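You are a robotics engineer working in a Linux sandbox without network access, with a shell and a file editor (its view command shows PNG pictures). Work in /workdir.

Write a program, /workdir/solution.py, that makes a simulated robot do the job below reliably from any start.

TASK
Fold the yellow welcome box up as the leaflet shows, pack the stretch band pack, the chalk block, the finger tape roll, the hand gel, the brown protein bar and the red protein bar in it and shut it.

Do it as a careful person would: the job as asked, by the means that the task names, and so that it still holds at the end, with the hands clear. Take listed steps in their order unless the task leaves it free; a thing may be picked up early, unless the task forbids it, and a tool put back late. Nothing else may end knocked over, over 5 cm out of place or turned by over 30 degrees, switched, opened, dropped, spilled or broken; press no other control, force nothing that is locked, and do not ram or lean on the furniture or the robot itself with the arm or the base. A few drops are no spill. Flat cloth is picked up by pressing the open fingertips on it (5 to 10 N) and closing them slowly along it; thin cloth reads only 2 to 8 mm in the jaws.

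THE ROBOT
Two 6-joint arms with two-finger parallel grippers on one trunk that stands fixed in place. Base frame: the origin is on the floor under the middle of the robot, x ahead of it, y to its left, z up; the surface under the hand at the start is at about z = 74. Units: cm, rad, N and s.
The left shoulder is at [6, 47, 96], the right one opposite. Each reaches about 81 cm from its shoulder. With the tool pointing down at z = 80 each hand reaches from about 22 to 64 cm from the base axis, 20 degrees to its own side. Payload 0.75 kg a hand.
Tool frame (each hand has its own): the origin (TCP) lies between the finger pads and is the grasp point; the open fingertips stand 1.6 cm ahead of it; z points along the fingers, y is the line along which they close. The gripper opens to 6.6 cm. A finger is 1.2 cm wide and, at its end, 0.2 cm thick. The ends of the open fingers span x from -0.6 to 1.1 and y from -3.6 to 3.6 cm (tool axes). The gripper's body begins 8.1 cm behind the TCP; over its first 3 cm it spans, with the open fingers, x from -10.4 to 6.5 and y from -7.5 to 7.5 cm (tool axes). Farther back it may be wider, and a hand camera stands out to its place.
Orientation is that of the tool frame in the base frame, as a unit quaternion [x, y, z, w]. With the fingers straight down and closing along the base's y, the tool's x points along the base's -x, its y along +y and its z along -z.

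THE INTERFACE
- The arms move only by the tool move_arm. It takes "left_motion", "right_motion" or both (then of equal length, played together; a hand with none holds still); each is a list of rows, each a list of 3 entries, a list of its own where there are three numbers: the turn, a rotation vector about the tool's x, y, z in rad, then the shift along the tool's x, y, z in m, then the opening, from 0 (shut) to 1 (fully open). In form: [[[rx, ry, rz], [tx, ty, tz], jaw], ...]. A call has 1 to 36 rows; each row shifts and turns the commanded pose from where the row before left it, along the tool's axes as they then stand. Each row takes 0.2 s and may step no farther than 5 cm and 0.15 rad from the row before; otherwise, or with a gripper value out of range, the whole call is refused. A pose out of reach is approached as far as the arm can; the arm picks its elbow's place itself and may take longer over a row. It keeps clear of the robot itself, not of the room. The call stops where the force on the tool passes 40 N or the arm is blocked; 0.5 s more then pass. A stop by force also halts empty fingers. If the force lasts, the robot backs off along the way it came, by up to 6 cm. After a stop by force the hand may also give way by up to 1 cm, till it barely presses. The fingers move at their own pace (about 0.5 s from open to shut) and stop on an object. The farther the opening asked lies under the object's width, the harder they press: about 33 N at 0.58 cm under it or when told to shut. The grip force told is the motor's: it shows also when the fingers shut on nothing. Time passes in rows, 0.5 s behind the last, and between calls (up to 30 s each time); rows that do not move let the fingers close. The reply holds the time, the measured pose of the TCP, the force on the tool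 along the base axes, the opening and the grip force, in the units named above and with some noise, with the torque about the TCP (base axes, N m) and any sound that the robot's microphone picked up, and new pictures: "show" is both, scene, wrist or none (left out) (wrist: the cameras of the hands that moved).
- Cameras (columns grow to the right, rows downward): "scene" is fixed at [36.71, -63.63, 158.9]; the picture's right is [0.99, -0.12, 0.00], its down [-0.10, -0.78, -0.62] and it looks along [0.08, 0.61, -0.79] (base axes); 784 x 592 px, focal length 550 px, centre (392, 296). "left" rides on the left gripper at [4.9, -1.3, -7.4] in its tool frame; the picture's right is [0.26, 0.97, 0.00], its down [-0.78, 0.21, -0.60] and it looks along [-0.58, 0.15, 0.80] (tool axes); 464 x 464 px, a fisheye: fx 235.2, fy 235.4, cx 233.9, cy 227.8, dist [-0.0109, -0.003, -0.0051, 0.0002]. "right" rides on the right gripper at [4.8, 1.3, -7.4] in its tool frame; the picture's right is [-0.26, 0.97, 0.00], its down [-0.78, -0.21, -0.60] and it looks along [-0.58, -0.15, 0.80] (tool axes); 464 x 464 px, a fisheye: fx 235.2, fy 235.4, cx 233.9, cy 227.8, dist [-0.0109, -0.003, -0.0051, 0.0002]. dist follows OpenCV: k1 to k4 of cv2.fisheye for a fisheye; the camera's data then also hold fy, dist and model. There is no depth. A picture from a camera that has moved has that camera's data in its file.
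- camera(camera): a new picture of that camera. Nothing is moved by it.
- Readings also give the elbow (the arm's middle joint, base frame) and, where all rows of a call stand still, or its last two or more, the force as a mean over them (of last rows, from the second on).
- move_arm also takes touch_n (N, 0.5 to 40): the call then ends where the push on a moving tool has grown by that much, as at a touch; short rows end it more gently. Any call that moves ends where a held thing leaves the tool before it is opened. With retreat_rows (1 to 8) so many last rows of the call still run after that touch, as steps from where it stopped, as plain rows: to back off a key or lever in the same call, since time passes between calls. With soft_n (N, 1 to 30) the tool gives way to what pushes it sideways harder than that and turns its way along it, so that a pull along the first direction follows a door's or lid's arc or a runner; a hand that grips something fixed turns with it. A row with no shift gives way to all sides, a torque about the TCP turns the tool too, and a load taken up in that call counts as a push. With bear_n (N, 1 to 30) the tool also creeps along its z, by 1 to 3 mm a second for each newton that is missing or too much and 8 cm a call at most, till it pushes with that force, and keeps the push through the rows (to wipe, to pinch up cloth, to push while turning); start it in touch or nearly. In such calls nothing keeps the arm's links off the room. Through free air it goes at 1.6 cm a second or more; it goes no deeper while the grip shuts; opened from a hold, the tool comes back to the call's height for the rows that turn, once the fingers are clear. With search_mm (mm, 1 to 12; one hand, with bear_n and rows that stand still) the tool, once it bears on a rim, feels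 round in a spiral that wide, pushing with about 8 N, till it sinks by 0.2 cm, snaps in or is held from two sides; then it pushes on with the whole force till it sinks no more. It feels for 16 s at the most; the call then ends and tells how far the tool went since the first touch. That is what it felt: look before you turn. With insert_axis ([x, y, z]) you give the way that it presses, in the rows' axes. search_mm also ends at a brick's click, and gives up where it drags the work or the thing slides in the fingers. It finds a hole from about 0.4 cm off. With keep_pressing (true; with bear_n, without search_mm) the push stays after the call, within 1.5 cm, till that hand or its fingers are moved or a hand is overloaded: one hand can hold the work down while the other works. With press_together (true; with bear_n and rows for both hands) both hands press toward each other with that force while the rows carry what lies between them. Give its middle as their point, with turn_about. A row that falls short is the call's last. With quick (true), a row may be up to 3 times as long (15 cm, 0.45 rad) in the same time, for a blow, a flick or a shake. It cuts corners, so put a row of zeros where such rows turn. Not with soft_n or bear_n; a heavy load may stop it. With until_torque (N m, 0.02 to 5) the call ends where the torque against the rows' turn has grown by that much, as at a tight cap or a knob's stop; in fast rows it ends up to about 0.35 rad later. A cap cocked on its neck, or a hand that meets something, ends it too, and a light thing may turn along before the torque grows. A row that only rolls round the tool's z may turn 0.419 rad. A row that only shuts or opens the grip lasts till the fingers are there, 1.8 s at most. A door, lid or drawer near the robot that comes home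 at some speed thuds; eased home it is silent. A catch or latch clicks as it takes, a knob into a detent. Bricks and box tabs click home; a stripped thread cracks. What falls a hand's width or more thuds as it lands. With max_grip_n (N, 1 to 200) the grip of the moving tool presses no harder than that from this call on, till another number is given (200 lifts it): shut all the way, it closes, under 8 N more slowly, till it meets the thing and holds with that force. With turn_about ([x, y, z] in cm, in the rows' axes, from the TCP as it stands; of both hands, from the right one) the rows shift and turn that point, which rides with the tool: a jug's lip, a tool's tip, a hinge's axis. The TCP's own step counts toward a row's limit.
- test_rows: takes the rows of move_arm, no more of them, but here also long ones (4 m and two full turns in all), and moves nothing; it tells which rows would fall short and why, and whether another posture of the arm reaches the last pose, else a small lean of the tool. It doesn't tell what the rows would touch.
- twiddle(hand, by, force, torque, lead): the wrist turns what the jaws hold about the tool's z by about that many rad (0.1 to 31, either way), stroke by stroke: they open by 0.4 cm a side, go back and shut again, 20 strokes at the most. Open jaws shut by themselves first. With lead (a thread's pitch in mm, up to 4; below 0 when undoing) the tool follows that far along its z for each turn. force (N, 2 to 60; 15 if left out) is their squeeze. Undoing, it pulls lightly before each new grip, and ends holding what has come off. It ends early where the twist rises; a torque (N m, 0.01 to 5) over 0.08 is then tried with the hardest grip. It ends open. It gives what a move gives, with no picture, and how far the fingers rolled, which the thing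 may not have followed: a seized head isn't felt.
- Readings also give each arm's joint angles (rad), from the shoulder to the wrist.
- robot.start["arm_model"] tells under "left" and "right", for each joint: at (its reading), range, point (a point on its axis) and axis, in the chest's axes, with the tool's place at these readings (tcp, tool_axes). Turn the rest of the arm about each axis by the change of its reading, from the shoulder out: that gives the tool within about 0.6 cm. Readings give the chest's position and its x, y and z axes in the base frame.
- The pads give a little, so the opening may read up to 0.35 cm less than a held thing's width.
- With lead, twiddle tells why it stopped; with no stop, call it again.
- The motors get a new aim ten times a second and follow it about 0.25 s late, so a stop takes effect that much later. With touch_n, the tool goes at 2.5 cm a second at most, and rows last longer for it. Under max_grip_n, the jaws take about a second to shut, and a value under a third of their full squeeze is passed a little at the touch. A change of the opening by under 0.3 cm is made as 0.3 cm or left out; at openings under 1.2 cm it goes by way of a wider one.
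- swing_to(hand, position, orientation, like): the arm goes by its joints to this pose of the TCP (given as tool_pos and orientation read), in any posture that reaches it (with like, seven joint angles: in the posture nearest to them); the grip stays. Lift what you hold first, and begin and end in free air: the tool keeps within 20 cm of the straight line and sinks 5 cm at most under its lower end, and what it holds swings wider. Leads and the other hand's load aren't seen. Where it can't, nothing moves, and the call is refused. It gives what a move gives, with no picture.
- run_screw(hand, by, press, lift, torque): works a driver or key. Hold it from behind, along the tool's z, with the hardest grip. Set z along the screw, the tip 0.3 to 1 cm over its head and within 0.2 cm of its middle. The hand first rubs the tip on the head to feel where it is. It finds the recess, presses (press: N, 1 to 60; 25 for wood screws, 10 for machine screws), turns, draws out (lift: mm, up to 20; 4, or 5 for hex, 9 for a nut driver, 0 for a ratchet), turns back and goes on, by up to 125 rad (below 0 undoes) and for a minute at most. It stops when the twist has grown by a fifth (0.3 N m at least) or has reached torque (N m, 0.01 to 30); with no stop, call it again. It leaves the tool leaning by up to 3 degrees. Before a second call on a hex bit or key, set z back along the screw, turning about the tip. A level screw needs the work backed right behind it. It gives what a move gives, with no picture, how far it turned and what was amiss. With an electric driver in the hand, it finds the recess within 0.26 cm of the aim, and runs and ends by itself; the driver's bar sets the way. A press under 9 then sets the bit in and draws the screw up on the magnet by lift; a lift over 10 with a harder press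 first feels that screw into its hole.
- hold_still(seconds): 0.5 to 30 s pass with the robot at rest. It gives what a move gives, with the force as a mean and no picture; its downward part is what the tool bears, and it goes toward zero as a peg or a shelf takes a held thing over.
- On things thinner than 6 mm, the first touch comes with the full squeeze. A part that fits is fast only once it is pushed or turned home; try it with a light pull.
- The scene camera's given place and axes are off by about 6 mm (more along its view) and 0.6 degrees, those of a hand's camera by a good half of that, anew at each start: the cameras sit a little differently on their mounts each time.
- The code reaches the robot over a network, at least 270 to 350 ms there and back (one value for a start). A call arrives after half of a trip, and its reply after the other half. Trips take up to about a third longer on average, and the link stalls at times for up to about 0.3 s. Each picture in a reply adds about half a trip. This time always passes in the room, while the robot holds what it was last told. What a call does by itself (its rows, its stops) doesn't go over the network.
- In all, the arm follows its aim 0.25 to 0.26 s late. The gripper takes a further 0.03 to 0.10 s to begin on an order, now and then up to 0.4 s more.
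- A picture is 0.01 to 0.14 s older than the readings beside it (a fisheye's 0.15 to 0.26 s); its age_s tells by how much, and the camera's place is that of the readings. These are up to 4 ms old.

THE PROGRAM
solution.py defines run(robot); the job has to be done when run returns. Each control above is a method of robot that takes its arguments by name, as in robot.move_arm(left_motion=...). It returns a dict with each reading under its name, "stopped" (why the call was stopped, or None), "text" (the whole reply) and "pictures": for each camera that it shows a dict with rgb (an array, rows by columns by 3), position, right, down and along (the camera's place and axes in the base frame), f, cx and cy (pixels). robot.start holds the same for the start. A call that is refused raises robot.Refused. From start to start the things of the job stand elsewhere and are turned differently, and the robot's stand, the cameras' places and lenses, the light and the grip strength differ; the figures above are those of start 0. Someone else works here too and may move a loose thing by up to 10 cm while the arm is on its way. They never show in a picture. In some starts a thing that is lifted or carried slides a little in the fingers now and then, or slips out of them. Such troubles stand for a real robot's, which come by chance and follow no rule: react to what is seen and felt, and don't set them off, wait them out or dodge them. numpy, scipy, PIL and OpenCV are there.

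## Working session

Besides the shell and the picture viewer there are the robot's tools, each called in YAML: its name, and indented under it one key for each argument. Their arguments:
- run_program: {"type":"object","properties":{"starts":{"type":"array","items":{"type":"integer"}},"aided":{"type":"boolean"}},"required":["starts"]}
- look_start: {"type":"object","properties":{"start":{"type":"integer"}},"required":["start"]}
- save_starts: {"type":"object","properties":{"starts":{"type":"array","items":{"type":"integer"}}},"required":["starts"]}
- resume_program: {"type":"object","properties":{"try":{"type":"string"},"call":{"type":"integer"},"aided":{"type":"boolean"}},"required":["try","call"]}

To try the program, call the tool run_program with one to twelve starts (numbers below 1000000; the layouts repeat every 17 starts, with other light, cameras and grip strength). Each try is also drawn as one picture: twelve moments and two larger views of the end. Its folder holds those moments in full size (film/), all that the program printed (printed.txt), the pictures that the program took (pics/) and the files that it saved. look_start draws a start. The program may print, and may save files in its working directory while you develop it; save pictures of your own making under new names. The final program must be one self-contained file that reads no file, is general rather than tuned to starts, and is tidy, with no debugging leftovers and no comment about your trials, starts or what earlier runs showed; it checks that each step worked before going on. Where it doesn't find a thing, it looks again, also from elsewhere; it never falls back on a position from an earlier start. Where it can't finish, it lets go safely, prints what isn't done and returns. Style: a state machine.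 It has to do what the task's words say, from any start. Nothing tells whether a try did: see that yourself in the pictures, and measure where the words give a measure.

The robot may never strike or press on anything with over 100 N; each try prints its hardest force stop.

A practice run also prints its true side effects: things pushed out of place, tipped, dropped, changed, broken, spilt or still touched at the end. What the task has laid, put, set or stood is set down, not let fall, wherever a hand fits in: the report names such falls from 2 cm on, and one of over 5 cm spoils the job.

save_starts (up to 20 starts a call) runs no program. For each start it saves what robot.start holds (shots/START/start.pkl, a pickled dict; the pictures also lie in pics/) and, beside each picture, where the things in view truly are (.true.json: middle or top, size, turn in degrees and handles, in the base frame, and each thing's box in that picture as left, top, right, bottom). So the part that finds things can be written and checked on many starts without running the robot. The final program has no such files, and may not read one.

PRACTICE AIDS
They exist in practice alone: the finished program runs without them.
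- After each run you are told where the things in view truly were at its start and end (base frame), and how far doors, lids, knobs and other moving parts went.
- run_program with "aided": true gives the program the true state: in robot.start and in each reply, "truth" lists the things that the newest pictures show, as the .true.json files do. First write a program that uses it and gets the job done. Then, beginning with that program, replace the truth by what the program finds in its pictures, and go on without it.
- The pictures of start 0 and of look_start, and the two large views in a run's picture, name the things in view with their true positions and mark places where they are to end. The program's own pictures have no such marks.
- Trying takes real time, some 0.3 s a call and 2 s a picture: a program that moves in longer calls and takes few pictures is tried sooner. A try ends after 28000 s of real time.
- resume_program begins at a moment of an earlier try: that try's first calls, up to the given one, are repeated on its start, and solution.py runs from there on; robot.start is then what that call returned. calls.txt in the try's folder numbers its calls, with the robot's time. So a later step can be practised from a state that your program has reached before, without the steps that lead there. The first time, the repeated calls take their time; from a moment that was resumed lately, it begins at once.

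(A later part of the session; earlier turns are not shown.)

```bash
cd /workdir && wc -l dev/*.py && cat dev/motion.py dev/box.py
```

```text
    73 dev/base0.py
    49 dev/bench.py
   130 dev/box.py
   147 dev/dbg.py
    27 dev/e1.py
    35 dev/e10.py
    29 dev/e11.py
    20 dev/e12.py
    11 dev/e2.py
    24 dev/e3.py
     7 dev/e4.py
    11 dev/e5.py
    17 dev/e6.py
    12 dev/e7.py
    13 dev/e8.py
    20 dev/e9.py
   608 dev/hands.py
   207 dev/hands_old1.py
   580 dev/hands_old10.py
   273 dev/hands_old2.py
   321 dev/hands_old3.py
   390 dev/hands_old4.py
   490 dev/hands_old5.py
   524 dev/hands_old6.py
   556 dev/hands_old7.py
   562 dev/hands_old8.py
   580 dev/hands_old9.py
   230 dev/job.py
    24 dev/kin0.py
   292 dev/motion.py
    72 dev/p1.py
   245 dev/packer.py
   129 dev/packer_old1.py
   186 dev/packer_old2.py
   189 dev/packer_old3.py
   200 dev/packer_old4.py
   202 dev/plan.py
    70 dev/prim0.py
   242 dev/sight.py
   233 dev/sight_old1.py
    99 dev/things.py
    71 dev/things_old1.py
    72 dev/things_old2.py
    96 dev/things_old3.py
    26 dev/x1.py
    19 dev/x2.py
    20 dev/x3.py
     3 dev/x4.py
    19 dev/x5.py
     2 dev/x6.py
     6 dev/x7.py
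  8463 total
from collections import namedtuple
from contextlib import suppress
from functools import cached_property, partial
from itertools import combinations, product
from types import MappingProxyType

import numpy as np
import cv2
from scipy.optimize import least_squares
from scipy.spatial.transform import Rotation

UP = np.array([0.0, 0.0, 1.0])
TABLE = 74.0
STAND_FRONT, STAND_TOP = 19.5, 83.8
FULL_OPENING = 6.6


class Setback(Exception):
    """A step did not go as planned and may be tried again."""


class OutOfReach(Setback):
    """No posture of the arm does what is asked."""


def unit(v):
    v = np.asarray(v, float)
    return v / max(np.linalg.norm(v), 1e-12)


def level(v):
    return unit([v[0], v[1], 0.0])


def apart(a, b):
    return np.linalg.norm((a - b)[:2])


def rot(v):
    return cv2.Rodrigues(np.asarray(v, float))[0]


def rotvec(R):
    return Rotation.from_matrix(R).as_rotvec()


def spin(axis, degrees):
    return rot(unit(axis) * np.radians(degrees))


def leaning(toward, degrees):
    """Direction that points down, leant by so many degrees toward a level direction."""
    a = np.radians(degrees)
    return level(toward) * np.sin(a) - UP * np.cos(a)


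def tool_axes(z, x=None, y=None):
    """Tool orientation with the fingers along z and its x (or y) axis as near as may be to the one given."""
    z = unit(z)
    if x is None:
        x = np.cross(y, z)
    x = unit(x - z * np.dot(x, z))
    return np.stack([x, np.cross(z, x), z], 1)


Pose = namedtuple('Pose', 'R p jaw load', defaults=(None, None, None, np.zeros(6)))


def lowest_corner(R, y=0.0):
    """The lowest point of a fingertip's end, in the tool's axes."""
    return np.array([0.42 - 0.52 * np.clip(R[2, 0] / 0.1, -1, 1), y, 1.6])


def touching(R, point, jaw=0.0, finger=0, force=(0, 0, 0)):
    """The pose in which a fingertip (-1, 1, or 0 for both) lies at a point and pushes with a force."""
    reach = R @ lowest_corner(R, finger * jaw / 2)
    return Pose(R, point - reach, jaw, np.r_[force, np.cross(reach, force)])


def raised(pose, height):
    return Pose(pose.R, pose.p + UP * height, pose.jaw)


class Kinematics:
    JOINTS = [0, 1, 3, 4, 5, 6]
    WEIGHT = np.array([1, 1, 1, 20, 20, 20.0])

    def __init__(self, model, chest):
        j = self.JOINTS
        self.q0 = np.array(model['at'])[j]
        self.limits = np.array(model['range'])[j]
        self.points = np.array(model['point'])[j] + chest
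        self.axes = np.array([unit(a) for a in np.array(model['axis'])[j]])
        self.p0 = np.array(model['tcp']) + chest
        self.R0 = Rotation.from_matrix(np.array(model['tool_axes']).T).as_matrix()
        self.shoulder = self.points[1]

    def chain(self, q):
        R, t, axes, points = np.eye(3), np.zeros(3), [], []
        for a, c, dq in zip(self.axes, self.points, q - self.q0):
            axes.append(R @ a)
            points.append(R @ c + t)
            r = rot(a * dq)
            t = R @ (c - r @ c) + t
            R = R @ r
        return R @ self.R0, R @ self.p0 + t, np.array(axes), np.array(points)

    def forward(self, q):
        return self.chain(q)[:2]

    def jacobian(self, q):
        _, p, axes, points = self.chain(q)
        return np.vstack([np.cross(axes, p - points).T, axes.T])

    def inverse(self, R, p, q):
        """Joint angles near q for a tool pose, and how far they miss it."""
        q = np.array(q, float)
        for _ in range(40):
            R1, p1, axes, points = self.chain(q)
            e = np.r_[p - p1, cv2.Rodrigues(R @ R1.T)[0].ravel()] * self.WEIGHT
            if np.linalg.norm(e) < 2e-3:
                break
            J = np.vstack([np.cross(axes, p1 - points).T, axes.T]) * self.WEIGHT[:, None]
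            d = np.linalg.solve(J.T @ J + 0.1 * np.eye(6), J.T @ e)
            q = np.clip(q + d * min(1.0, 0.4 / np.abs(d).max()), self.limits[:, 0], self.limits[:, 1])
        return q, float(np.linalg.norm(e))

    def solve(self, R, p):
        """Joint angles for a tool pose in the usual posture, elbow up and wrist bent down."""
        x, y, _ = p - R[:, 2] * 20 - self.shoulder
        return self.inverse(R, p, [np.arctan2(y, x) * self.axes[0, 2], 0.6, 1.0, 0.0, 1.3, 0.0])


class Arm:
    """One arm. Rows are planned in joint space, so that sag and friction lag can be made up for."""
    FRICTION = np.array([5.4, 12.5, 6.8, 2.5, 1.5, 4.0]) / 1000
    SAG = np.array([0.0, 22.0, 9.0, 0.0, 0.0, 0.0]) / 1000
    STIFFNESS = np.array([70, 285, 165, 40, 60, 15.0]) * 100

    def __init__(self, name, reading):
        self.name = name
        self.kin = Kinematics(reading['arm_model'][name], np.array(reading['chest position']))
        self.offset = np.zeros(6)
        self.camera_shift, self.camera_turn = np.zeros(3), np.eye(3)
        self.bench = self.table_tint = None
        self.read(reading)
        self.jaw = self.opening
        self.load = np.zeros(6)
        self.sense = np.zeros(6)
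        self.bias = np.zeros(6)
        self.q = self.q_now
        self.aim = self.command = (self.R, self.p)
        self.lost = True

    def read(self, reading):
        n = self.name
        self.told = Rotation.from_quat(reading[n + '_orientation']).as_matrix(), np.array(reading[n + '_tool_pos'], float)
        self.opening = reading[n + '_opening']
        self.force = np.array(reading.get(n + '_mean force', reading[n + '_wrist_force']), float)
        joints = np.array(reading[n + '_joint angles'])[Kinematics.JOINTS]
        self.q_now = self.kin.inverse(*self.told, joints)[0] + self.offset
        self.R, self.p = self.kin.forward(self.q_now)

    @property
    def held_up(self):
        """How far the tool is above where it was sent."""
        return self.p[2] - self.aim[1][2]

    def view(self, picture):
        """A picture of this arm's camera, put where the camera truly is."""
        view = View(picture, self.table_tint)
        R, p = self.told
        view.eye = self.p + self.R @ ((view.eye - p) @ R + self.camera_shift)
        view.R = self.R @ self.camera_turn @ R.T @ view.R
        return view

    def give(self, q, load):
        return self.kin.jacobian(q).T @ load / self.STIFFNESS

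    def lead(self, q, p):
        """What has to be added to joint angles q for the arm to come to rest at them, bearing its load."""
        weight = np.ones(6)
        weight[1] = np.linalg.norm((p - self.kin.shoulder)[:2]) / 55
        return weight * (self.FRICTION * self.sense - self.SAG) + self.give(q, self.load) + self.bias - self.offset

    def rebase(self):
        """Take the pose that is read as the one aimed at, with the command left as it is."""
        q_command = self.kin.inverse(*self.command, self.q_now)[0]
        self.bias += q_command - self.q_now - self.lead(self.q_now, self.p)
        self.q, self.aim = self.q_now, (self.R, self.p)

    def relieve(self, most):
        """From the next row on, press with no more than so many newtons where the tool now touches."""
        excess = max(np.linalg.norm(self.force) - most, 0)
        self.bias += self.give(self.q, np.r_[unit(self.force) * excess, 0, 0, 0])

    def rows(self, way, step, turn):
        """Rows that lead through poses; what a pose leaves open stays as it is."""
        out = []
        for R1, p1, jaw1, load1 in way:
            (R0, p0), jaw0, load0 = self.aim, self.jaw, self.load
            R1 = R0 if R1 is None else R1
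            p1 = p0 if p1 is None else np.asarray(p1, float)
            jaw1 = jaw0 if jaw1 is None else jaw1
            w = rotvec(R0.T @ R1)
            n = 1 + int(max(np.linalg.norm(p1 - p0) / step, np.linalg.norm(w) / turn, np.linalg.norm((load1 - load0)[:3]) / 6))
            for t in np.arange(1, n + 1) / n:
                R, p = R0 @ rot(w * t), p0 + (p1 - p0) * t
                q = self.kin.inverse(R, p, self.q)[0]
                self.sense = np.clip(self.sense + (q - self.q) / 0.002, -1, 1)
                self.bias = self.bias * np.exp(-np.linalg.norm(p - self.aim[1]) / 10)
                self.q, self.aim = q, (R, p)
                self.jaw, self.load = jaw0 + (jaw1 - jaw0) * t, load0 + (load1 - load0) * t
                out += self.rows_to(*self.kin.forward(q + self.lead(q, p)))
        return out

    def rows_to(self, R, p):
        Rc, pc = self.command
        w = rotvec(Rc.T @ R)
        n = int(max(np.linalg.norm(p - pc) / 4.9, np.linalg.norm(w) / 0.145)) + 1
        out = []
        for k in range(n):
            shift = (Rc @ rot(w * k / n)).T @ (p - pc) / n / 100
            out.append([(w / n).tolist(), shift.tolist(), float(np.clip(self.jaw / FULL_OPENING, 0, 1))])
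        self.command = (R, p)
        return out


class Rig:
    """Both arms behind one robot interface."""

    def __init__(self, robot):
        self.robot = robot
        self.reply = robot.start
        self.left, self.right = Arm('left', robot.start), Arm('right', robot.start)
        self.arms = (self.left, self.right)
        self.clicks = 0

    def take(self, reply):
        self.reply = reply
        self.clicks += str(reply.get('heard')).count('click')
        for arm in self.arms:
            arm.read(reply)
        return reply

    def swing(self, arm, R, p, q=None):
        """Go to a pose by the joints; after this the commanded pose is known exactly."""
        q = arm.kin.inverse(R, p, arm.q_now if q is None else q)[0] - arm.offset
        R, p = arm.kin.forward(q)
        self.take(self.robot.swing_to(hand=arm.name, position=[float(c) for c in p],
                                      orientation=Rotation.from_matrix(R).as_quat().tolist(),
                                      like=np.insert(q, 2, 0.0).tolist()))
        arm.command, arm.lost = (R, p), False
        arm.sense = np.sign(q + arm.offset - arm.q)
        arm.rebase()

    def move(self, ways, step=3.5, turn=0.12, rest=0, show=None, **options):
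        """Run {arm: waypoints} together. Returns False if the robot stopped the motion."""
        plans = {arm: arm.rows(way, step, turn) for arm, way in ways.items()}
        length = max(len(rows) for rows in plans.values()) + rest
        for arm, rows in plans.items():
            rows += [[[0, 0, 0], [0, 0, 0], rows[-1][2]]] * (length - len(rows))
        for first in range(0, length, 36):
            call = {arm.name + '_motion': rows[first:first + 36] for arm, rows in plans.items()}
            if show and first + 36 >= length:
                call['show'] = show
            reply = self.take(self.robot.move_arm(**call, **options))
            if reply['stopped'] or 'out of reach' in reply['text']:
                for arm in self.arms if 'force' in str(reply['stopped']) else plans:
                    arm.command, arm.lost, arm.load = arm.told, True, np.zeros(6)
                    arm.rebase()
                return False
        return True

    def go(self, arm, *way, **options):
        return self.move({arm: way}, **options)

    def settle(self, arm, tolerance=0.12, tries=2):
        """Work off what is left of the position error, in free air."""
        R, p = arm.aim
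        for _ in range(tries):
            if np.linalg.norm(arm.p - p) < tolerance:
                break
            arm.rebase()
            self.go(arm, Pose(R, p))

    def wait(self, seconds):
        self.take(self.robot.hold_still(seconds=seconds))

    def picture(self, arm):
        self.go(arm, Pose(load=arm.load), show='wrist')
        return self.reply['pictures'][arm.name]


CARD = 0.3
U, V = np.array([1.0, 0.0, 0.0]), np.array([0.0, 1.0, 0.0])


class Panel:
    """A convex piece of the blank, in the flat blank's axes; its hinge runs through pivot, and it lies toward out."""

    def __init__(self, parent, pivot, out, outline):
        self.parent = parent
        self.pivot = np.array([*pivot, CARD / 2])
        self.out = np.array([*out, 0.0])
        self.axis = np.cross(self.out, UP)
        outline = np.array(outline, float)
        self.outline = outline if cv2.contourArea(outline.astype(np.float32), True) > 0 else outline[::-1]
        along = np.roll(self.outline, -1, 0) - self.outline
        self.normals = along[:, ::-1] * [1, -1] / np.linalg.norm(along, axis=1)[:, None]
        self.offsets = (self.normals * self.outline).sum(1)
        self.width = ((self.outline - pivot) @ np.array(out)).max()

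    def covers(self, uv):
        return (uv @ self.normals.T <= self.offsets).all(-1)


def lay_out_blank():
    def strip(half, v0, v1, taper=0.0):
        return [(-half, v0), (half, v0), (half - taper, v1), (taper - half, v1)]

    panels = {'base': Panel(None, (0, 0), (0, 1), strip(10.65, -8.65, 8.65)),
              'front': Panel('base', (0, 8.65), (0, 1), strip(10.8, 8.65, 14.15)),
              'rim': Panel('front', (0, 14.15), (0, 1), strip(10.3, 14.15, 14.81)),
              'inner': Panel('rim', (0, 14.81), (0, 1), strip(10.3, 14.81, 20.15)),
              'back': Panel('base', (0, -8.65), (0, -1), strip(10.8, -8.65, -14.16)),
              'lid': Panel('back', (0, -14.16), (0, -1), strip(10.21, -14.16, -30.48)),
              'tuck': Panel('lid', (0, -30.48), (0, -1), strip(9.7, -30.48, -35.1, 1.0))}
    for side, s in (('near', -1), ('far', 1)):
        flip = np.array([s, 1])
        panels[side + ' side'] = Panel('base', (s * 10.65, 0), (s, 0),
                                       np.array([(10.65, -8.31), (16.15, -8.31), (16.15, 8.31), (10.65, 8.31)]) * flip)
        panels[side + ' wing'] = Panel('lid', (s * 10.21, -22.3), (s, 0), np.array(
            [(10.21, -14.7), (12.05, -15.4), (13.1, -16.6), (14.05, -18.15), (14.88, -20.2), (14.88, -27.9), (10.21, -29.9)]) * flip)
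        panels[side + ' tab'] = Panel('inner', (s * 6.0, 20.15), (0, 1),
                                      np.array([(4.2, 20.15), (7.7, 20.15), (7.5, 20.45), (4.4, 20.45)]) * flip)
        for end, t in (('front', 1), ('back', -1)):
            panels[f'{side} {end} ear'] = Panel(side + ' side', (s * 13.4, t * 8.31), (0, t), np.array(
                [(11.0, 8.31), (16.0, 8.31), (16.0, 12.1), (15.12, 14.3), (11.0, 14.3)]) * [s, t])
    return panels


PANELS = lay_out_blank()


def carried_by(name):
    return [name] + [n for key, panel in PANELS.items() if panel.parent == name for n in carried_by(key)]


def sample_edges(spacing=0.5):
    """Points along every panel's outline: {name: (points, outward normals, whether the edge is a crease)}."""
    samples = {}
    for name, panel in PANELS.items():
        points, normals = [], []
        for a, b, normal in zip(panel.outline, np.roll(panel.outline, -1, 0), panel.normals):
            n = int(np.linalg.norm(b - a) / spacing)
            points += [a + (b - a) * (k + 0.5) / n for k in range(n)]
            normals += [normal] * n
        points, normals = np.array(points), np.array(normals)
        joined = [other for key, other in PANELS.items() if key == panel.parent or other.parent == name]
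        crease = np.any([other.covers(points + normals * 0.02) for other in joined], 0)
        samples[name] = (np.c_[points, np.full(len(points), CARD / 2)], np.c_[normals, np.zeros(len(points))], crease)
    return samples


EDGES = sample_edges()
EDGE_OWNERS = np.array([name for name, (points, _, _) in EDGES.items() for _ in points])


class Box:
    """The box's pose (origin under the middle of its floor, v toward its front) and its folds in degrees."""

    def __init__(self, R, p, folds=None):
        self.R, self.p = np.array(R, float), np.array(p, float)
        self.folds = MappingProxyType({name: 0.0 for name in PANELS} if folds is None else dict(folds))

    def __call__(self, u, v=None, z=0.0):
        return self.p + self.R @ (u if v is None else np.array([u, v, z], float))

    def folded(self, folds):
        return Box(self.R, self.p, {**self.folds, **folds})

    def around(self):
        """The box a little to each side of its place."""
        return [Box(self.R, self(u, v), self.folds) for u, v in ((0, 3), (0, -3), (3, 0), (-3, 0))]

    @property
    def yaw(self):
        return np.degrees(np.arctan2(self.R[1, 0], self.R[0, 0]))

    @cached_property
    def frames(self):
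        """For each panel the turn and shift that take it from the flat blank to where it is."""
        frames = {}
        for name, panel in PANELS.items():
            R, t = frames.get(panel.parent, (self.R, self.p))
            r = spin(panel.axis, self.folds[name])
            frames[name] = (R @ r, R @ (panel.pivot - r @ panel.pivot) + t)
        return frames

    @cached_property
    def heights(self):
        return {name: (PANELS[name].outline @ R[2, :2]).max() + t[2] for name, (R, t) in self.frames.items()}

    def own(self, point):
        return (point - self.p) @ self.R

    @property
    def top(self):
        """The height that a hand has to pass over while it stays on one side of a raised lid."""
        lid = carried_by('back') if self.folds['back'] > 35 and self.folds['lid'] < 45 else ()
        return max(height for name, height in self.heights.items() if name not in lid)

    def depth(self, eye, rays):
        """How far along each ray the first panel lies."""
        nearest = np.full(len(rays), np.inf)
        for name, (R, t) in self.frames.items():
            start, way = (eye - t) @ R, rays @ R
            far = (CARD / 2 - start[2]) / np.where(np.abs(way[:, 2]) < 1e-6, 1e-6, way[:, 2])
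            hit = (far > 0) & PANELS[name].covers(start[:2] + way[:, :2] * far[:, None])
            nearest = np.where(hit, np.minimum(nearest, far), nearest)
        return nearest
```

```bash
cd /workdir && cat dev/job.py
```

```text
TRIES, SETBACKS = 5, 25
EAR_SPLAY = -20.0


class Job:
    """The state machine: each state does one step, checks it, and gives the state that follows."""

    def __init__(self, robot):
        self.robot = robot
        self.hands = Packer(robot)
        self.left, self.right = self.hands.left, self.hands.right
        self.state = self.find_blank
        self.peaks = {'far side': 153, 'near side': 153, 'front': 100, 'tuck': 112, 'far wing': 155, 'near wing': 156}
        self.calibrated = self.locked = False
        self.unsure = None

    @property
    def folds(self):
        return self.hands.box.folds

    def run(self):
        in_a_row = in_all = 0
        while self.state:
            try:
                if in_a_row:
                    self.recover()
                self.state, in_a_row = self.state(), 0
            except (Setback, self.robot.Refused, ValueError, cv2.error) as trouble:
                in_a_row, in_all = in_a_row + 1, in_all + 1
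                print(f'{self.state.__name__}: {trouble}')
                if in_a_row >= TRIES or in_all == SETBACKS:
                    self.state = None if self.state == self.give_up else self.give_up
                    in_a_row = TRIES - 2

    def let_go(self):
        hands = self.hands
        if hands.set_down:
            hands.rig.go(hands.set_down[0], Pose(jaw=0.0), rest=3)
            hands.put_down()
        for arm in sorted(hands.rig.arms, key=lambda arm: arm is hands.holder):
            if arm.jaw < 1 and arm.opening > 0.1:
                hands.rig.go(arm, Pose(jaw=3.0), rest=2, max_grip_n=200)
            hands.lift(arm)

    def recover(self):
        """Get both hands clear and look afresh."""
        hands = self.hands
        self.let_go()
        hands.overviews.clear()
        hands.placed = None
        if self.calibrated and self.state != self.give_up:
            hands.survey(*(self.unsure or (hands.nearer(hands.box(0, 6)), 0, 2)))

    def go_to_station(self, name):
        """Bring the card to the place for a fold; gives the arm that makes it."""
        arm, place = self.hands.bench.stations[name]
        self.hands.place(place)
        return getattr(self, arm)

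    def find_blank(self):
        hands = self.hands
        view = View(self.robot.camera(camera='scene')['pictures']['scene'])
        found = search_box(view, flat_box(40, -8, 0), 27, 180)
        box, agreement, _ = fit_outline(view, found, (2, 2, 0.3, 0.01, 0.01, 0.15), (12, 9, 7, 5, 4, 4))
        if agreement < 0.45:
            hands.park(self.left)
            hands.park(self.right)
            raise Setback('the blank is not to be seen')
        hands.box = flat_box(*box.p[:2], box.yaw)
        hands.take_bench(min(BENCHES, key=lambda bench: apart(bench.own(box.p), Bench.MIDDLE)))
        return self.calibrate

    def calibrate(self):
        try:
            self.hands.calibrate()
        except Setback:
            self.find_blank()
            raise
        self.calibrated = True
        return self.clear_bench if self.hands.bench.strips else self.crease_sides

    def clear_bench(self):
        """Put the things out of the card's way, in the reverse order of packing."""
        hands = self.hands
        for thing in reversed(THINGS):
            if thing not in hands.waiting:
                hands.put_aside(thing, *hands.seek(thing))
                return self.clear_bench
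        hands.overviews.clear()
        return self.fetch_blank

    def fetch_blank(self):
        """The arms' errors change with their posture, so they are measured again where the folding is done."""
        self.go_to_station('far side')
        self.hands.calibrate()
        return self.crease_sides

    def crease(self, name, alongs, panel, wanted, seen_from, **how):
        """Fold a flap and see that it stays folded far enough; if not, the next try takes it farther."""
        arm = self.go_to_station(name)
        self.unsure = (arm, *seen_from, [name])
        self.hands.fold_flap(arm, name, alongs, panel, self.peaks[name], **how)
        self.hands.survey(*self.unsure)
        if self.folds[name] < wanted:
            self.peaks[name] += min((wanted + 3 - self.folds[name]) * 1.3, 8) * (self.folds[name] > wanted - 25)
            raise Setback(f'the {name} springs back too far')
        self.unsure = None

    def crease_sides(self):
        """A side has to go far over, and that leaves its ears splayed outward."""
        for name, u in (('far side', 4), ('near side', -4)):
            if self.folds[name] < 79:
                self.crease(name, [3, 5, 0], 'base', 79, (u, 0), press=6, dwell=10)
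                self.hands.note_folds(dict.fromkeys(carried_by(name)[1:], EAR_SPLAY))
                return self.crease_sides
        return self.turn_ears

    def turn_ears(self):
        for name in self.hands.bench.stations:
            if name.endswith(' ear') and self.folds[name] < 80:
                arm = self.go_to_station(name)
                self.unsure = (arm, 0, 0, [name])
                self.hands.turn_ear(arm, name, 150)
                self.hands.locate(self.hands.view(arm), [name])
                if self.folds[name] < 80:
                    raise Setback(f'the {name} is not turned in')
                self.unsure = None
                return self.turn_ears
        return self.raise_front

    def raise_front(self):
        self.crease('front', [0, 2, -2], 'base', 25, (0, 8), slant=20)
        return self.roll_front

    def roll_front(self):
        if self.folds['front'] < 25:
            return self.raise_front
        if self.folds['front'] < 80:
            self.unsure = (self.left, 0, 6, ['front'], [dict(self.folds), ROLLED_UP, SPRUNG_OPEN, HALF_ROLLED])
            if not self.hands.lies_near(self.hands.bench.stations['rim'][1], 3.5):
                self.go_to_station('rim')
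            self.hands.roll_front(self.left)
            self.hands.survey(*self.unsure)
            if self.folds['front'] < 80:
                raise Setback('the front wall springs open again')
        return self.lock_front

    def lock_front(self):
        """The tabs click home in their slots; till they have, the rim is pressed and the wall squeezed."""
        hands = self.hands
        if self.folds['front'] < 80:
            return self.roll_front
        hands.note_folds(ROLLED_UP)
        for step in (hands.press_rim, hands.clamp_again, hands.press_rim):
            if hands.rig.clicks < 2:
                step(self.left)
        if hands.rig.clicks < 2:
            raise Setback('the front wall is not locked')
        self.locked, self.unsure = True, None
        return self.crease_lid_flaps

    def crease_lid_flaps(self):
        for name, alongs, wanted, seen_from, hold, dwell in (('tuck', [3, 5, 1], 55, (0, -26), 32, 3),
                                                             ('far wing', [-1.8, 0], 88, (3, -22), 28, 10),
                                                             ('near wing', [1.8, 0], 88, (-3, -22), 28, 10)):
            if self.folds[name] < wanted:
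                self.crease(name, alongs, 'lid', wanted, seen_from, hold=hold, dwell=dwell)
                return self.crease_lid_flaps
        return self.raise_back

    def raise_back(self):
        hands = self.hands
        if self.folds['back'] < 12:
            hands.place(hands.bench.packing_place)
        self.unsure = (self.left, 0, 0, ['back'])
        hands.raise_back(self.right)
        hands.park(self.right)
        hands.survey(*self.unsure)
        if self.folds['back'] < 25:
            raise Setback('the back wall does not stay up')
        self.unsure = None
        return self.pack

    def pack(self):
        hands = self.hands
        for thing in THINGS:
            if thing not in hands.packed:
                lying, views = hands.seek(thing)
                if hands.make_room(thing, lying):
                    lying, views = hands.seek(thing)
                arm = hands.nearer(lying.p)
                hands.carry(arm, thing, lying, hands.choose_grasp(arm, thing, lying, views))
                if not hands.is_packed(arm, thing):
                    raise Setback(f'the {thing.name} does not lie at its place in the box')
                hands.packed.append(thing)
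                return self.pack
        return self.shut_lid

    def shut_lid(self):
        hands = self.hands
        self.unsure = (self.left, 0, 3, ['back', 'lid', 'back', 'lid'])
        if self.folds['lid'] < 5:
            hands.survey(self.left, 0, 2, ['back'])
        if self.folds['back'] + self.folds['lid'] < 160:
            hands.place(hands.bench.packing_place)
            hands.tuck_lid_in(self.left, self.right)
        down = hands.press_lid(self.left)
        hands.rig.wait(5)
        hands.survey(*self.unsure)
        if not down or self.folds['back'] + self.folds['lid'] < 175:
            raise Setback('the lid does not stay shut')
        return self.finish

    def finish(self):
        self.hands.park(self.left)
        self.hands.park(self.right)
        print('The box is folded, packed and shut.')

    def give_up(self):
        missing = [thing.name for thing in THINGS if thing not in self.hands.packed]
        print('Not done:', '; '.join(['the box is not folded up'] * (not self.locked)
                                     + [f'the {name} is not packed' for name in missing] + ['the lid is not shut']))
        self.hands.park(self.left)
        self.hands.park(self.right)


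def run(robot):
    Job(robot).run()
```

```bash
cd /workdir && sed -n 1,330p dev/hands.py
```

```text
DIG, THRUST = 10.0, 11.0
ROLLED = ('front', 'rim', 'inner')
ROLLED_UP = dict.fromkeys(ROLLED + ('near side', 'far side', 'near front ear', 'far front ear'), 90.0)
SPRUNG_OPEN = {**ROLLED_UP, 'front': 50.0, 'rim': 42.0, 'inner': 62.0}
HALF_ROLLED = {**SPRUNG_OPEN, 'inner': 18.0}
FINGER_BALL_COUNT = 2 * len(FINGER_BALLS)


class Hands:
    """Both hands and what they know of the box: getting about, looking, sliding the card and holding it down."""

    def __init__(self, robot):
        self.rig = Rig(robot)
        self.left, self.right = self.rig.arms
        self.box = flat_box(40, -8, 0)
        self.holder = self.placed = None
        self.ease = 0.0
        self.take_bench(SQUARE)

    def take_bench(self, bench):
        self.bench = self.left.bench = self.right.bench = bench

    def other(self, arm):
        return self.right if arm is self.left else self.left

    def nearer(self, point):
        """The arm for work at a point; the left one, on the box's open side, gets the middle."""
        return self.left if point[1] > -7 else self.right

    def move(self, ways, **options):
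        if not self.rig.move(ways, **options):
            raise Setback('an arm was stopped')

    def go(self, arm, *way, **options):
        self.move({arm: way}, **options)

    def note_folds(self, folds):
        self.box = self.box.folded(folds)

    def lift(self, arm):
        if arm is self.holder:
            self.holder = None
        self.rig.go(arm, Pose(), above(Pose(*arm.aim, arm.jaw), self.box))
        if arm.lost or np.linalg.norm(arm.p - arm.aim[1]) > 2.5:
            self.rig.swing(arm, arm.R, arm.p + UP * 1.5)

    def travel(self, arm, pose):
        """Go to a pose over the top of everything; the other hand makes room if it is in the way."""
        if arm.lost or arm is self.holder:
            self.lift(arm)
        way, other = way_over(arm, Pose(*arm.aim, arm.jaw), pose, self.box), self.other(arm)
        if gap_to_hand(balls(arm, way[1:]), other) < 0.7:
            self.park(other)
        self.go(arm, *way, turn=0.14)
        if np.linalg.norm(arm.p - pose.p) > 1.6:
            arm.lost = True
            raise Setback(f'the {arm.name} hand is not where it was sent')

    def park(self, arm):
        p = np.array([33, self.bench.packing_place[1] + (28.5 if arm is self.left else -35.5), TABLE + 20])
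        if np.linalg.norm(arm.aim[1] - p) > 1:
            self.travel(arm, Pose(tool_axes(-UP, x=-level(p - arm.kin.shoulder)), p, FULL_OPENING))

    def sight_blank(self, arm):
        """Fits of the flat blank in pictures from several postures, for the calibration."""
        self.park(self.other(arm))
        side, shots, mounts = np.sign(arm.kin.shoulder[1]), [], []
        middle = next((v for v in range(-6, 12) if self.box(0, v)[0] > STAND_FRONT + 14), 12)
        for (u, v, z), lean, bank, roll in (((0, 5, 15), 10, 0, 0), ((-8, 2, 11), 0, 15, 60),
                                            ((6, 8, 12), 30, -15, -50), ((8, -6, 11), 35, 10, 30)):
            p = self.box(u, middle + v * side, z)
            away = level(p - arm.kin.shoulder)
            R = spin(away, bank * side) @ tool_axes(leaning(away, lean), x=-away) @ spin(UP, roll * side)
            beyond = np.linalg.norm(p - R[:, 2] * WRIST - arm.kin.shoulder) - ARM_REACH + 2.5
            self.travel(arm, Pose(R, p - away * max(beyond, 0), FULL_OPENING))
            picture = self.rig.picture(arm)
            shots.append((View(picture), arm.told[0], arm.q_now))
            mounts.append(find_mount(picture, arm))
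        arm.camera_shift = np.median([mount for mount in mounts if mount is not None] or [np.zeros(3)], 0)
        sightings = []
        for view, R, q in shots:
            view.eye = view.eye + R @ arm.camera_shift
            starts = [self.box, *self.box.around(), search_box(view, self.box, 4.5, 5)]
            seen, agreement, covariance = max((fit_outline(view, start, LOOSE) for start in starts), key=lambda fit: fit[1])
            if agreement > 0.8:
                sightings.append((arm, q, seen, covariance))
        if len(sightings) < 3:
            raise Setback(f'the {arm.name} camera does not find the blank')
        arm.table_tint = table_tint([view for view, _, _ in shots], self.box)
        return sightings

    def calibrate(self):
        for arm in self.rig.arms:
            arm.offset, arm.camera_turn = np.zeros(6), np.eye(3)
            arm.read(self.rig.reply)
            arm.rebase()
        self.box = calibrate(self.rig.arms, self.sight_blank(self.left) + self.sight_blank(self.right), self.box)
        for arm in self.rig.arms:
            arm.read(self.rig.reply)
            arm.rebase()

    def view(self, arm):
        return arm.view(self.rig.picture(arm))

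    def view_down(self, arm, point, height=13):
        """A picture from over a point of the table."""
        away = level(point - arm.kin.shoulder)

        def poses(lean, back):
            return [Pose(tool_axes(leaning(away, lean), x=-away), point + UP * height + away * (4 - back), FULL_OPENING)]
        options = product(range(10, 50, 5), (0, 4, 8, 12))
        option = choose(lambda lean, back: lean / 100 + back / 10, candidates(arm, options, poses, self.box))
        self.travel(arm, poses(*option)[0])
        return self.view(arm)

    def locate(self, view, folds=(), shapes=({},)):
        """Bring the box's place and these folds up to date from a picture; tells how far the box has moved.

        Where the box may have one of several shapes, the one that fits best is taken."""
        def fitted(box):
            slack = {name: 4 for name, angle in box.folds.items() if abs(angle) > 3}
            if 3 < box.folds['front'] < 80:
                slack.update(front=10, inner=15)
            bent, agreement, _ = fit_outline(view, box, slack=slack | dict.fromkeys(folds, 25))
            for name in folds:
                box = box.folded({name: measure_fold(view, bent.folded({name: box.folds[name]}), name)})
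                bent = bent.folded({name: box.folds[name]})
            if folds:
                bent, agreement, _ = fit_outline(view, bent, reaches=(10, 7, 5, 4), slack=slack | dict.fromkeys(folds, 4))
            return agreement, flat_box(*bent.p[:2], bent.yaw, box.folds)

        def rating(fit):
            return fit[0] - np.linalg.norm(fit[1].p - self.box.p) / 20
        agreement, box = max((fitted(self.box.folded(shape)) for shape in shapes), key=rating)
        if agreement < 0.75:
            found = [search_box(view, self.box.folded(shape), 12, 30) for shape in shapes]
            better, elsewhere = max(map(fitted, found), key=rating)
            if better < 0.85:
                better, elsewhere = max((better, elsewhere), *map(fitted, elsewhere.around()), key=rating)
            if better > agreement + 0.15:
                agreement, box = better, elsewhere
        if agreement < 0.45:
            raise Setback('the box is not seen as expected')
        moved = max(np.linalg.norm(box(u, v) - self.box(u, v)) for u, v in product((-10, 10), (-8, 8)))
        self.box = box
        return moved

    def survey(self, arm, u, v, folds=(), shapes=({},)):
        self.locate(self.view_down(arm, self.box(u, v)), folds, shapes)

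    def confirm(self, arm):
        """A last look before the hand goes to work."""
        if self.locate(self.view(arm)) > 2.0:
            raise Setback('the box has moved')

    def pressing(self, arm, point, lean, roll, bank=0.0, force=0.0):
        away = level(point - arm.kin.shoulder)
        R = spin(away, bank) @ tool_axes(leaning(away, lean), x=-away) @ spin(UP, roll)
        return touching(R, point, force=-UP * force)

    def drag(self, goal, spots, traction):
        """Slide the card to a goal with fingertips on it, at spots {arm: (u, v)}.

        The card follows only a share {arm: traction} of a finger's way, so the fingers go farther. Gives the shares found."""
        start = self.box
        turn = (goal.yaw - start.yaw + 180) % 360 - 180
        ways, tracks = {}, {}
        for arm, spot in spots.items():
            shift = goal(*spot) - start(*spot)
            slip = unit(shift) * min(np.linalg.norm(shift) * (1 / traction[arm] - 1) + 0.15, 6.0)
            tracks[arm] = track = [flat_box(*(start.p + (goal.p - start.p) * t)[:2], start.yaw + turn * t)(*spot, CARD)
                                   + slip * (t - 0.5) for t in np.linspace(0, 1, 9)]

            def poses(lean, roll, k=0):
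                return [self.pressing(arm, track[k], lean, roll)]
            option = choose(lambda lean, roll: lean / 200 - min(0, margins(arm, poses(lean, roll, -1), goal).min() - 1),
                            candidates(arm, product(range(10, 41, 5), (-30, 0, 30)), poses, start))
            first = poses(*option)[0]
            ways[arm] = [first] + [touching(first.R, point - UP * 0.1, force=unit(shift) * 4.5 * (k > 0) - UP * 9)
                                   for k, point in enumerate(track)]
        for arm, way in ways.items():
            self.travel(arm, above(way[0], start))
        watcher = list(spots)[-1]
        self.confirm(watcher)
        self.move({arm: [raised(way[0], 1.0)] for arm, way in ways.items()})
        self.move({arm: way[:2] for arm, way in ways.items()}, step=0.6)
        self.move({arm: [pose._replace(p=pose.p + UP * np.clip(arm.p[2] - way[0].p[2], -0.3, 0.3)) for pose in way[2:]]
                   for arm, way in ways.items()}, step=2.0)
        self.box = goal
        lifted = {arm: raised(Pose(arm.aim[0], arm.p, 0.0), 1.0) for arm in ways}
        self.move({arm: [pose, above(pose, self.box)] for arm, pose in lifted.items()})
        self.survey(watcher, 0, -14 if watcher is self.right else 0)
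        strokes = {arm: track[-1] - track[0] for arm, track in tracks.items()}
        return {arm: np.clip(((self.box(*spots[arm]) - start(*spots[arm])) @ stroke + 3 * traction[arm]) / (stroke @ stroke + 3), 0.4, 1)
                for arm, stroke in strokes.items()}

    def straddle(self, arm, wall, height, goals=()):
        """Set the open jaws astride a wall; gives their poses for when the box is at some goals."""
        spot = (0, 8.3, height) if wall == 'front' else (10.5, 3, height)

        def poses(lean):
            R = self.box.R.T @ Hinge(self.box, wall).tool(arm, 0, lean)[0]
            return [with_tip_at(box.R @ R, 3.4, 0, box(*spot)) for box in (self.box, *goals)]
        option = choose(lambda lean: lean / 20, candidates(arm, product(range(0, 36, 5)), poses, self.box, skip=PANELS))
        other = self.other(arm)
        if other is self.holder or gap_to_hand(balls(arm, poses(*option)), other) < 2.0:
            self.park(other)
        self.travel(arm, above(poses(*option)[0], self.box))
        self.confirm(arm)
        start, *ends = poses(*option)
        self.go(arm, above(start, self.box))
        self.rig.settle(arm)
        self.go(arm, start, step=1.5)
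        return ends

    def haul(self, goal):
        """Slide the box to a goal, held by its front wall or, where that is out of reach, by its far side."""
        goals = [flat_box(*self.bench.turning_place)] if self.bench.turning_place and abs(goal.yaw - self.box.yaw) > 50 else []
        goals.append(goal)
        try:
            arm, way, thinnest = self.left, self.straddle(self.left, 'front', 3.8, goals), 0.55
        except OutOfReach:
            arm, way, thinnest = self.right, self.straddle(self.right, 'far side', 3.8, goals), 0.1
        self.go(arm, Pose(jaw=0.0), rest=3, max_grip_n=20)
        if arm.opening < thinnest:
            raise Setback('the jaws miss the wall')
        self.go(arm, *[pose._replace(jaw=0.0) for pose in way], step=1.2, turn=0.05, rest=1)
        self.box = goal
        self.go(arm, Pose(jaw=3.4), rest=2, max_grip_n=200)
        self.lift(arm)
        self.survey(arm, 0, 2)

    def lies_near(self, place, slack):
        return np.linalg.norm(self.box.p[:2] - place[:2]) < slack and abs(self.box.yaw - place[2]) < 2.5 * slack

    def pull(self, goal):
        """Slide the card toward a goal with one fingertip on its floor, which does not set its heading."""
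        spot = (0, -5) if self.box(0, -5)[0] > STAND_FRONT + 8 else (0, 5)
        arm = min(self.rig.arms, key=lambda arm: apart(self.box(*spot), arm.kin.shoulder))
        self.park(self.other(arm))
        self.drag(flat_box(*goal.p[:2], self.box.yaw, goal.folds), {arm: spot}, {arm: 0.97})

    def place(self, place):
        """Bring the card to a place (x, y, yaw) on the table, unless it lies there."""
        spots = dict(zip(self.rig.arms, self.bench.drag_spots))
        if self.box.folds['front'] > 10:
            spots[self.left] = (0, -5 * (self.box.folds['rim'] > 25))
        traction = None
        for slack in (1.8 if place == self.placed else 1.0, 0.9, 1.0, 1.2, 1.5):
            goal = flat_box(*place, self.box.folds)
            turning = abs(self.box.yaw - goal.yaw) * 0.3 / max(apart(self.box.p, goal.p), 1)
            if self.lies_near(place, slack):
                break
            if self.box.folds['inner'] > 80:
                self.haul(goal)
                continue
            try:
                traction = self.drag(goal, spots, traction or dict.fromkeys(spots, np.interp(turning, (0, 1), (0.97, 0.68))))
            except OutOfReach:
                self.pull(goal)
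        if not self.lies_near(place, 2.0):
            raise Setback('the card does not slide to its place')
        self.placed = place

    def set_to_work(self, arm, options, poses, skip, dislike, panel, unease, force, later=None):
        """Bring a hand over the start of its work, and press a flat panel down with the other where unease(point) is least."""
        other, force = self.other(arm), force - self.ease
        corners = PANELS[panel].outline
        spots = product(*[np.linspace(low + 1.9, high - 1.9, 8) for low, high in zip(corners.min(0), corners.max(0))])
        points = list(filter(self.bench.bears, (self.box(*spot, CARD) for spot in spots)))
        works = candidates(arm, options, lambda *option: poses(*option, count=6), self.box, skip=skip)
        works = sorted((work for work in works if work.spare > TOO_TIGHT),
                       key=lambda work: dislike(*work.option) - min(work.spare, ENOUGH))[:24]
        uneases = {(work.option, k): unease(point, *work.option) for work in works for k, point in enumerate(points)}
        likely = sorted(range(len(points)), key=lambda k: min((uneases[work.option, k] for work in works), default=0)
                        + max(0, np.linalg.norm((points[k] - other.kin.shoulder)[:2]) - 67) / 3)[:21]

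        def hold(k, lean, roll, bank, push=0.0):
            return self.pressing(other, points[k] - UP * 0.1 * (push > 0), lean, roll, bank, push)

        def cost(*values):
            option, (k, lean, roll, bank) = values[:-4], values[-4:]
            return dislike(*option) + uneases[option, k] + lean / 200 + 0.5 * (lean > 40) + abs(roll) / 500 + abs(bank) / 100
        holds = candidates(other, product(likely, range(10, 48, 6), range(-90, 91, 30), (-15, 0, 15)),
                           lambda *option: [hold(*option, force)], later or self.box)
        values = choose(cost, works, holds)
        option, grip = values[:-4], values[-4:]
        self.travel(arm, above(poses(*option, count=6)[0], self.box))
        self.travel(other, raised(hold(*grip), 0.8))
        pressed = self.rig.go(other, hold(*grip), hold(*grip, force - 9), step=0.5, rest=1)
        missing = np.clip(force - np.linalg.norm(other.force), -5, 10)
        if not (pressed and self.rig.go(other, hold(*grip, force - 9 + missing))):
            self.ease = min(self.ease + 2, 6)
            raise Setback('the holding hand was stopped')
        self.holder = other
        self.confirm(arm)
        return option


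class Folder(Hands):
    """The folds."""

    def edge_pose(self, arm, hinge, along, tilt, lean, flip, angle, push=0.0, outside=0.0, down=0.0):
        """The outer fingertip against a flap's edge. It turns with the flap, for it slips off at a slant of 45 degrees."""
        R, outer = hinge.tool(arm, -min(tilt, 37 - angle), lean, flip)
        lift = hinge.radial(angle + 90) * hinge.torque(angle, 0) / hinge.width * (push > 0)
        force = lift - hinge.radial(angle) * push - UP * down
        return touching(R, hinge.point(along, hinge.width + outside, angle, CARD / 2), FULL_OPENING, outer, force)

    def start_flap(self, arm, hinge, option, peak):
        """Raise a flat flap by friction, with a fingertip pushed hard against its edge, till the crease takes a set.

        Gives how far from its expected place the edge was felt."""
        def pose(*how):
            return self.edge_pose(arm, hinge, *option, *how)
        self.go(arm, raised(pose(0, 0, 1.0), 0.7))
        self.rig.settle(arm, 0.3, 1)
        self.go(arm, pose(0, 0, 1.0, 4), step=0.7, rest=1)
        arm.relieve(17)
        felt = UP * np.clip(arm.held_up, -0.5, 0.25)
        hinge.middle = hinge.middle + felt
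        self.go(arm, pose(0, 5, -0.1, 1.5), step=0.6, rest=1)
        farther = hinge.out * np.clip((arm.p - pose(0).p) @ hinge.out, -0.4, 0.3)
        hinge.middle, felt = hinge.middle + farther, felt + farther
        holding = Pose(load=self.holder.load)
        bracing = Pose(load=holding.load + np.r_[hinge.out * THRUST * 0.3, 0, 0, 0])
        self.move({arm: [pose(0, 0, 0.5, 3), pose(0, 0, 0.5, DIG), pose(0, THRUST, 0, DIG)],
                   self.holder: [holding] * 3 + [bracing]}, step=0.7)
```

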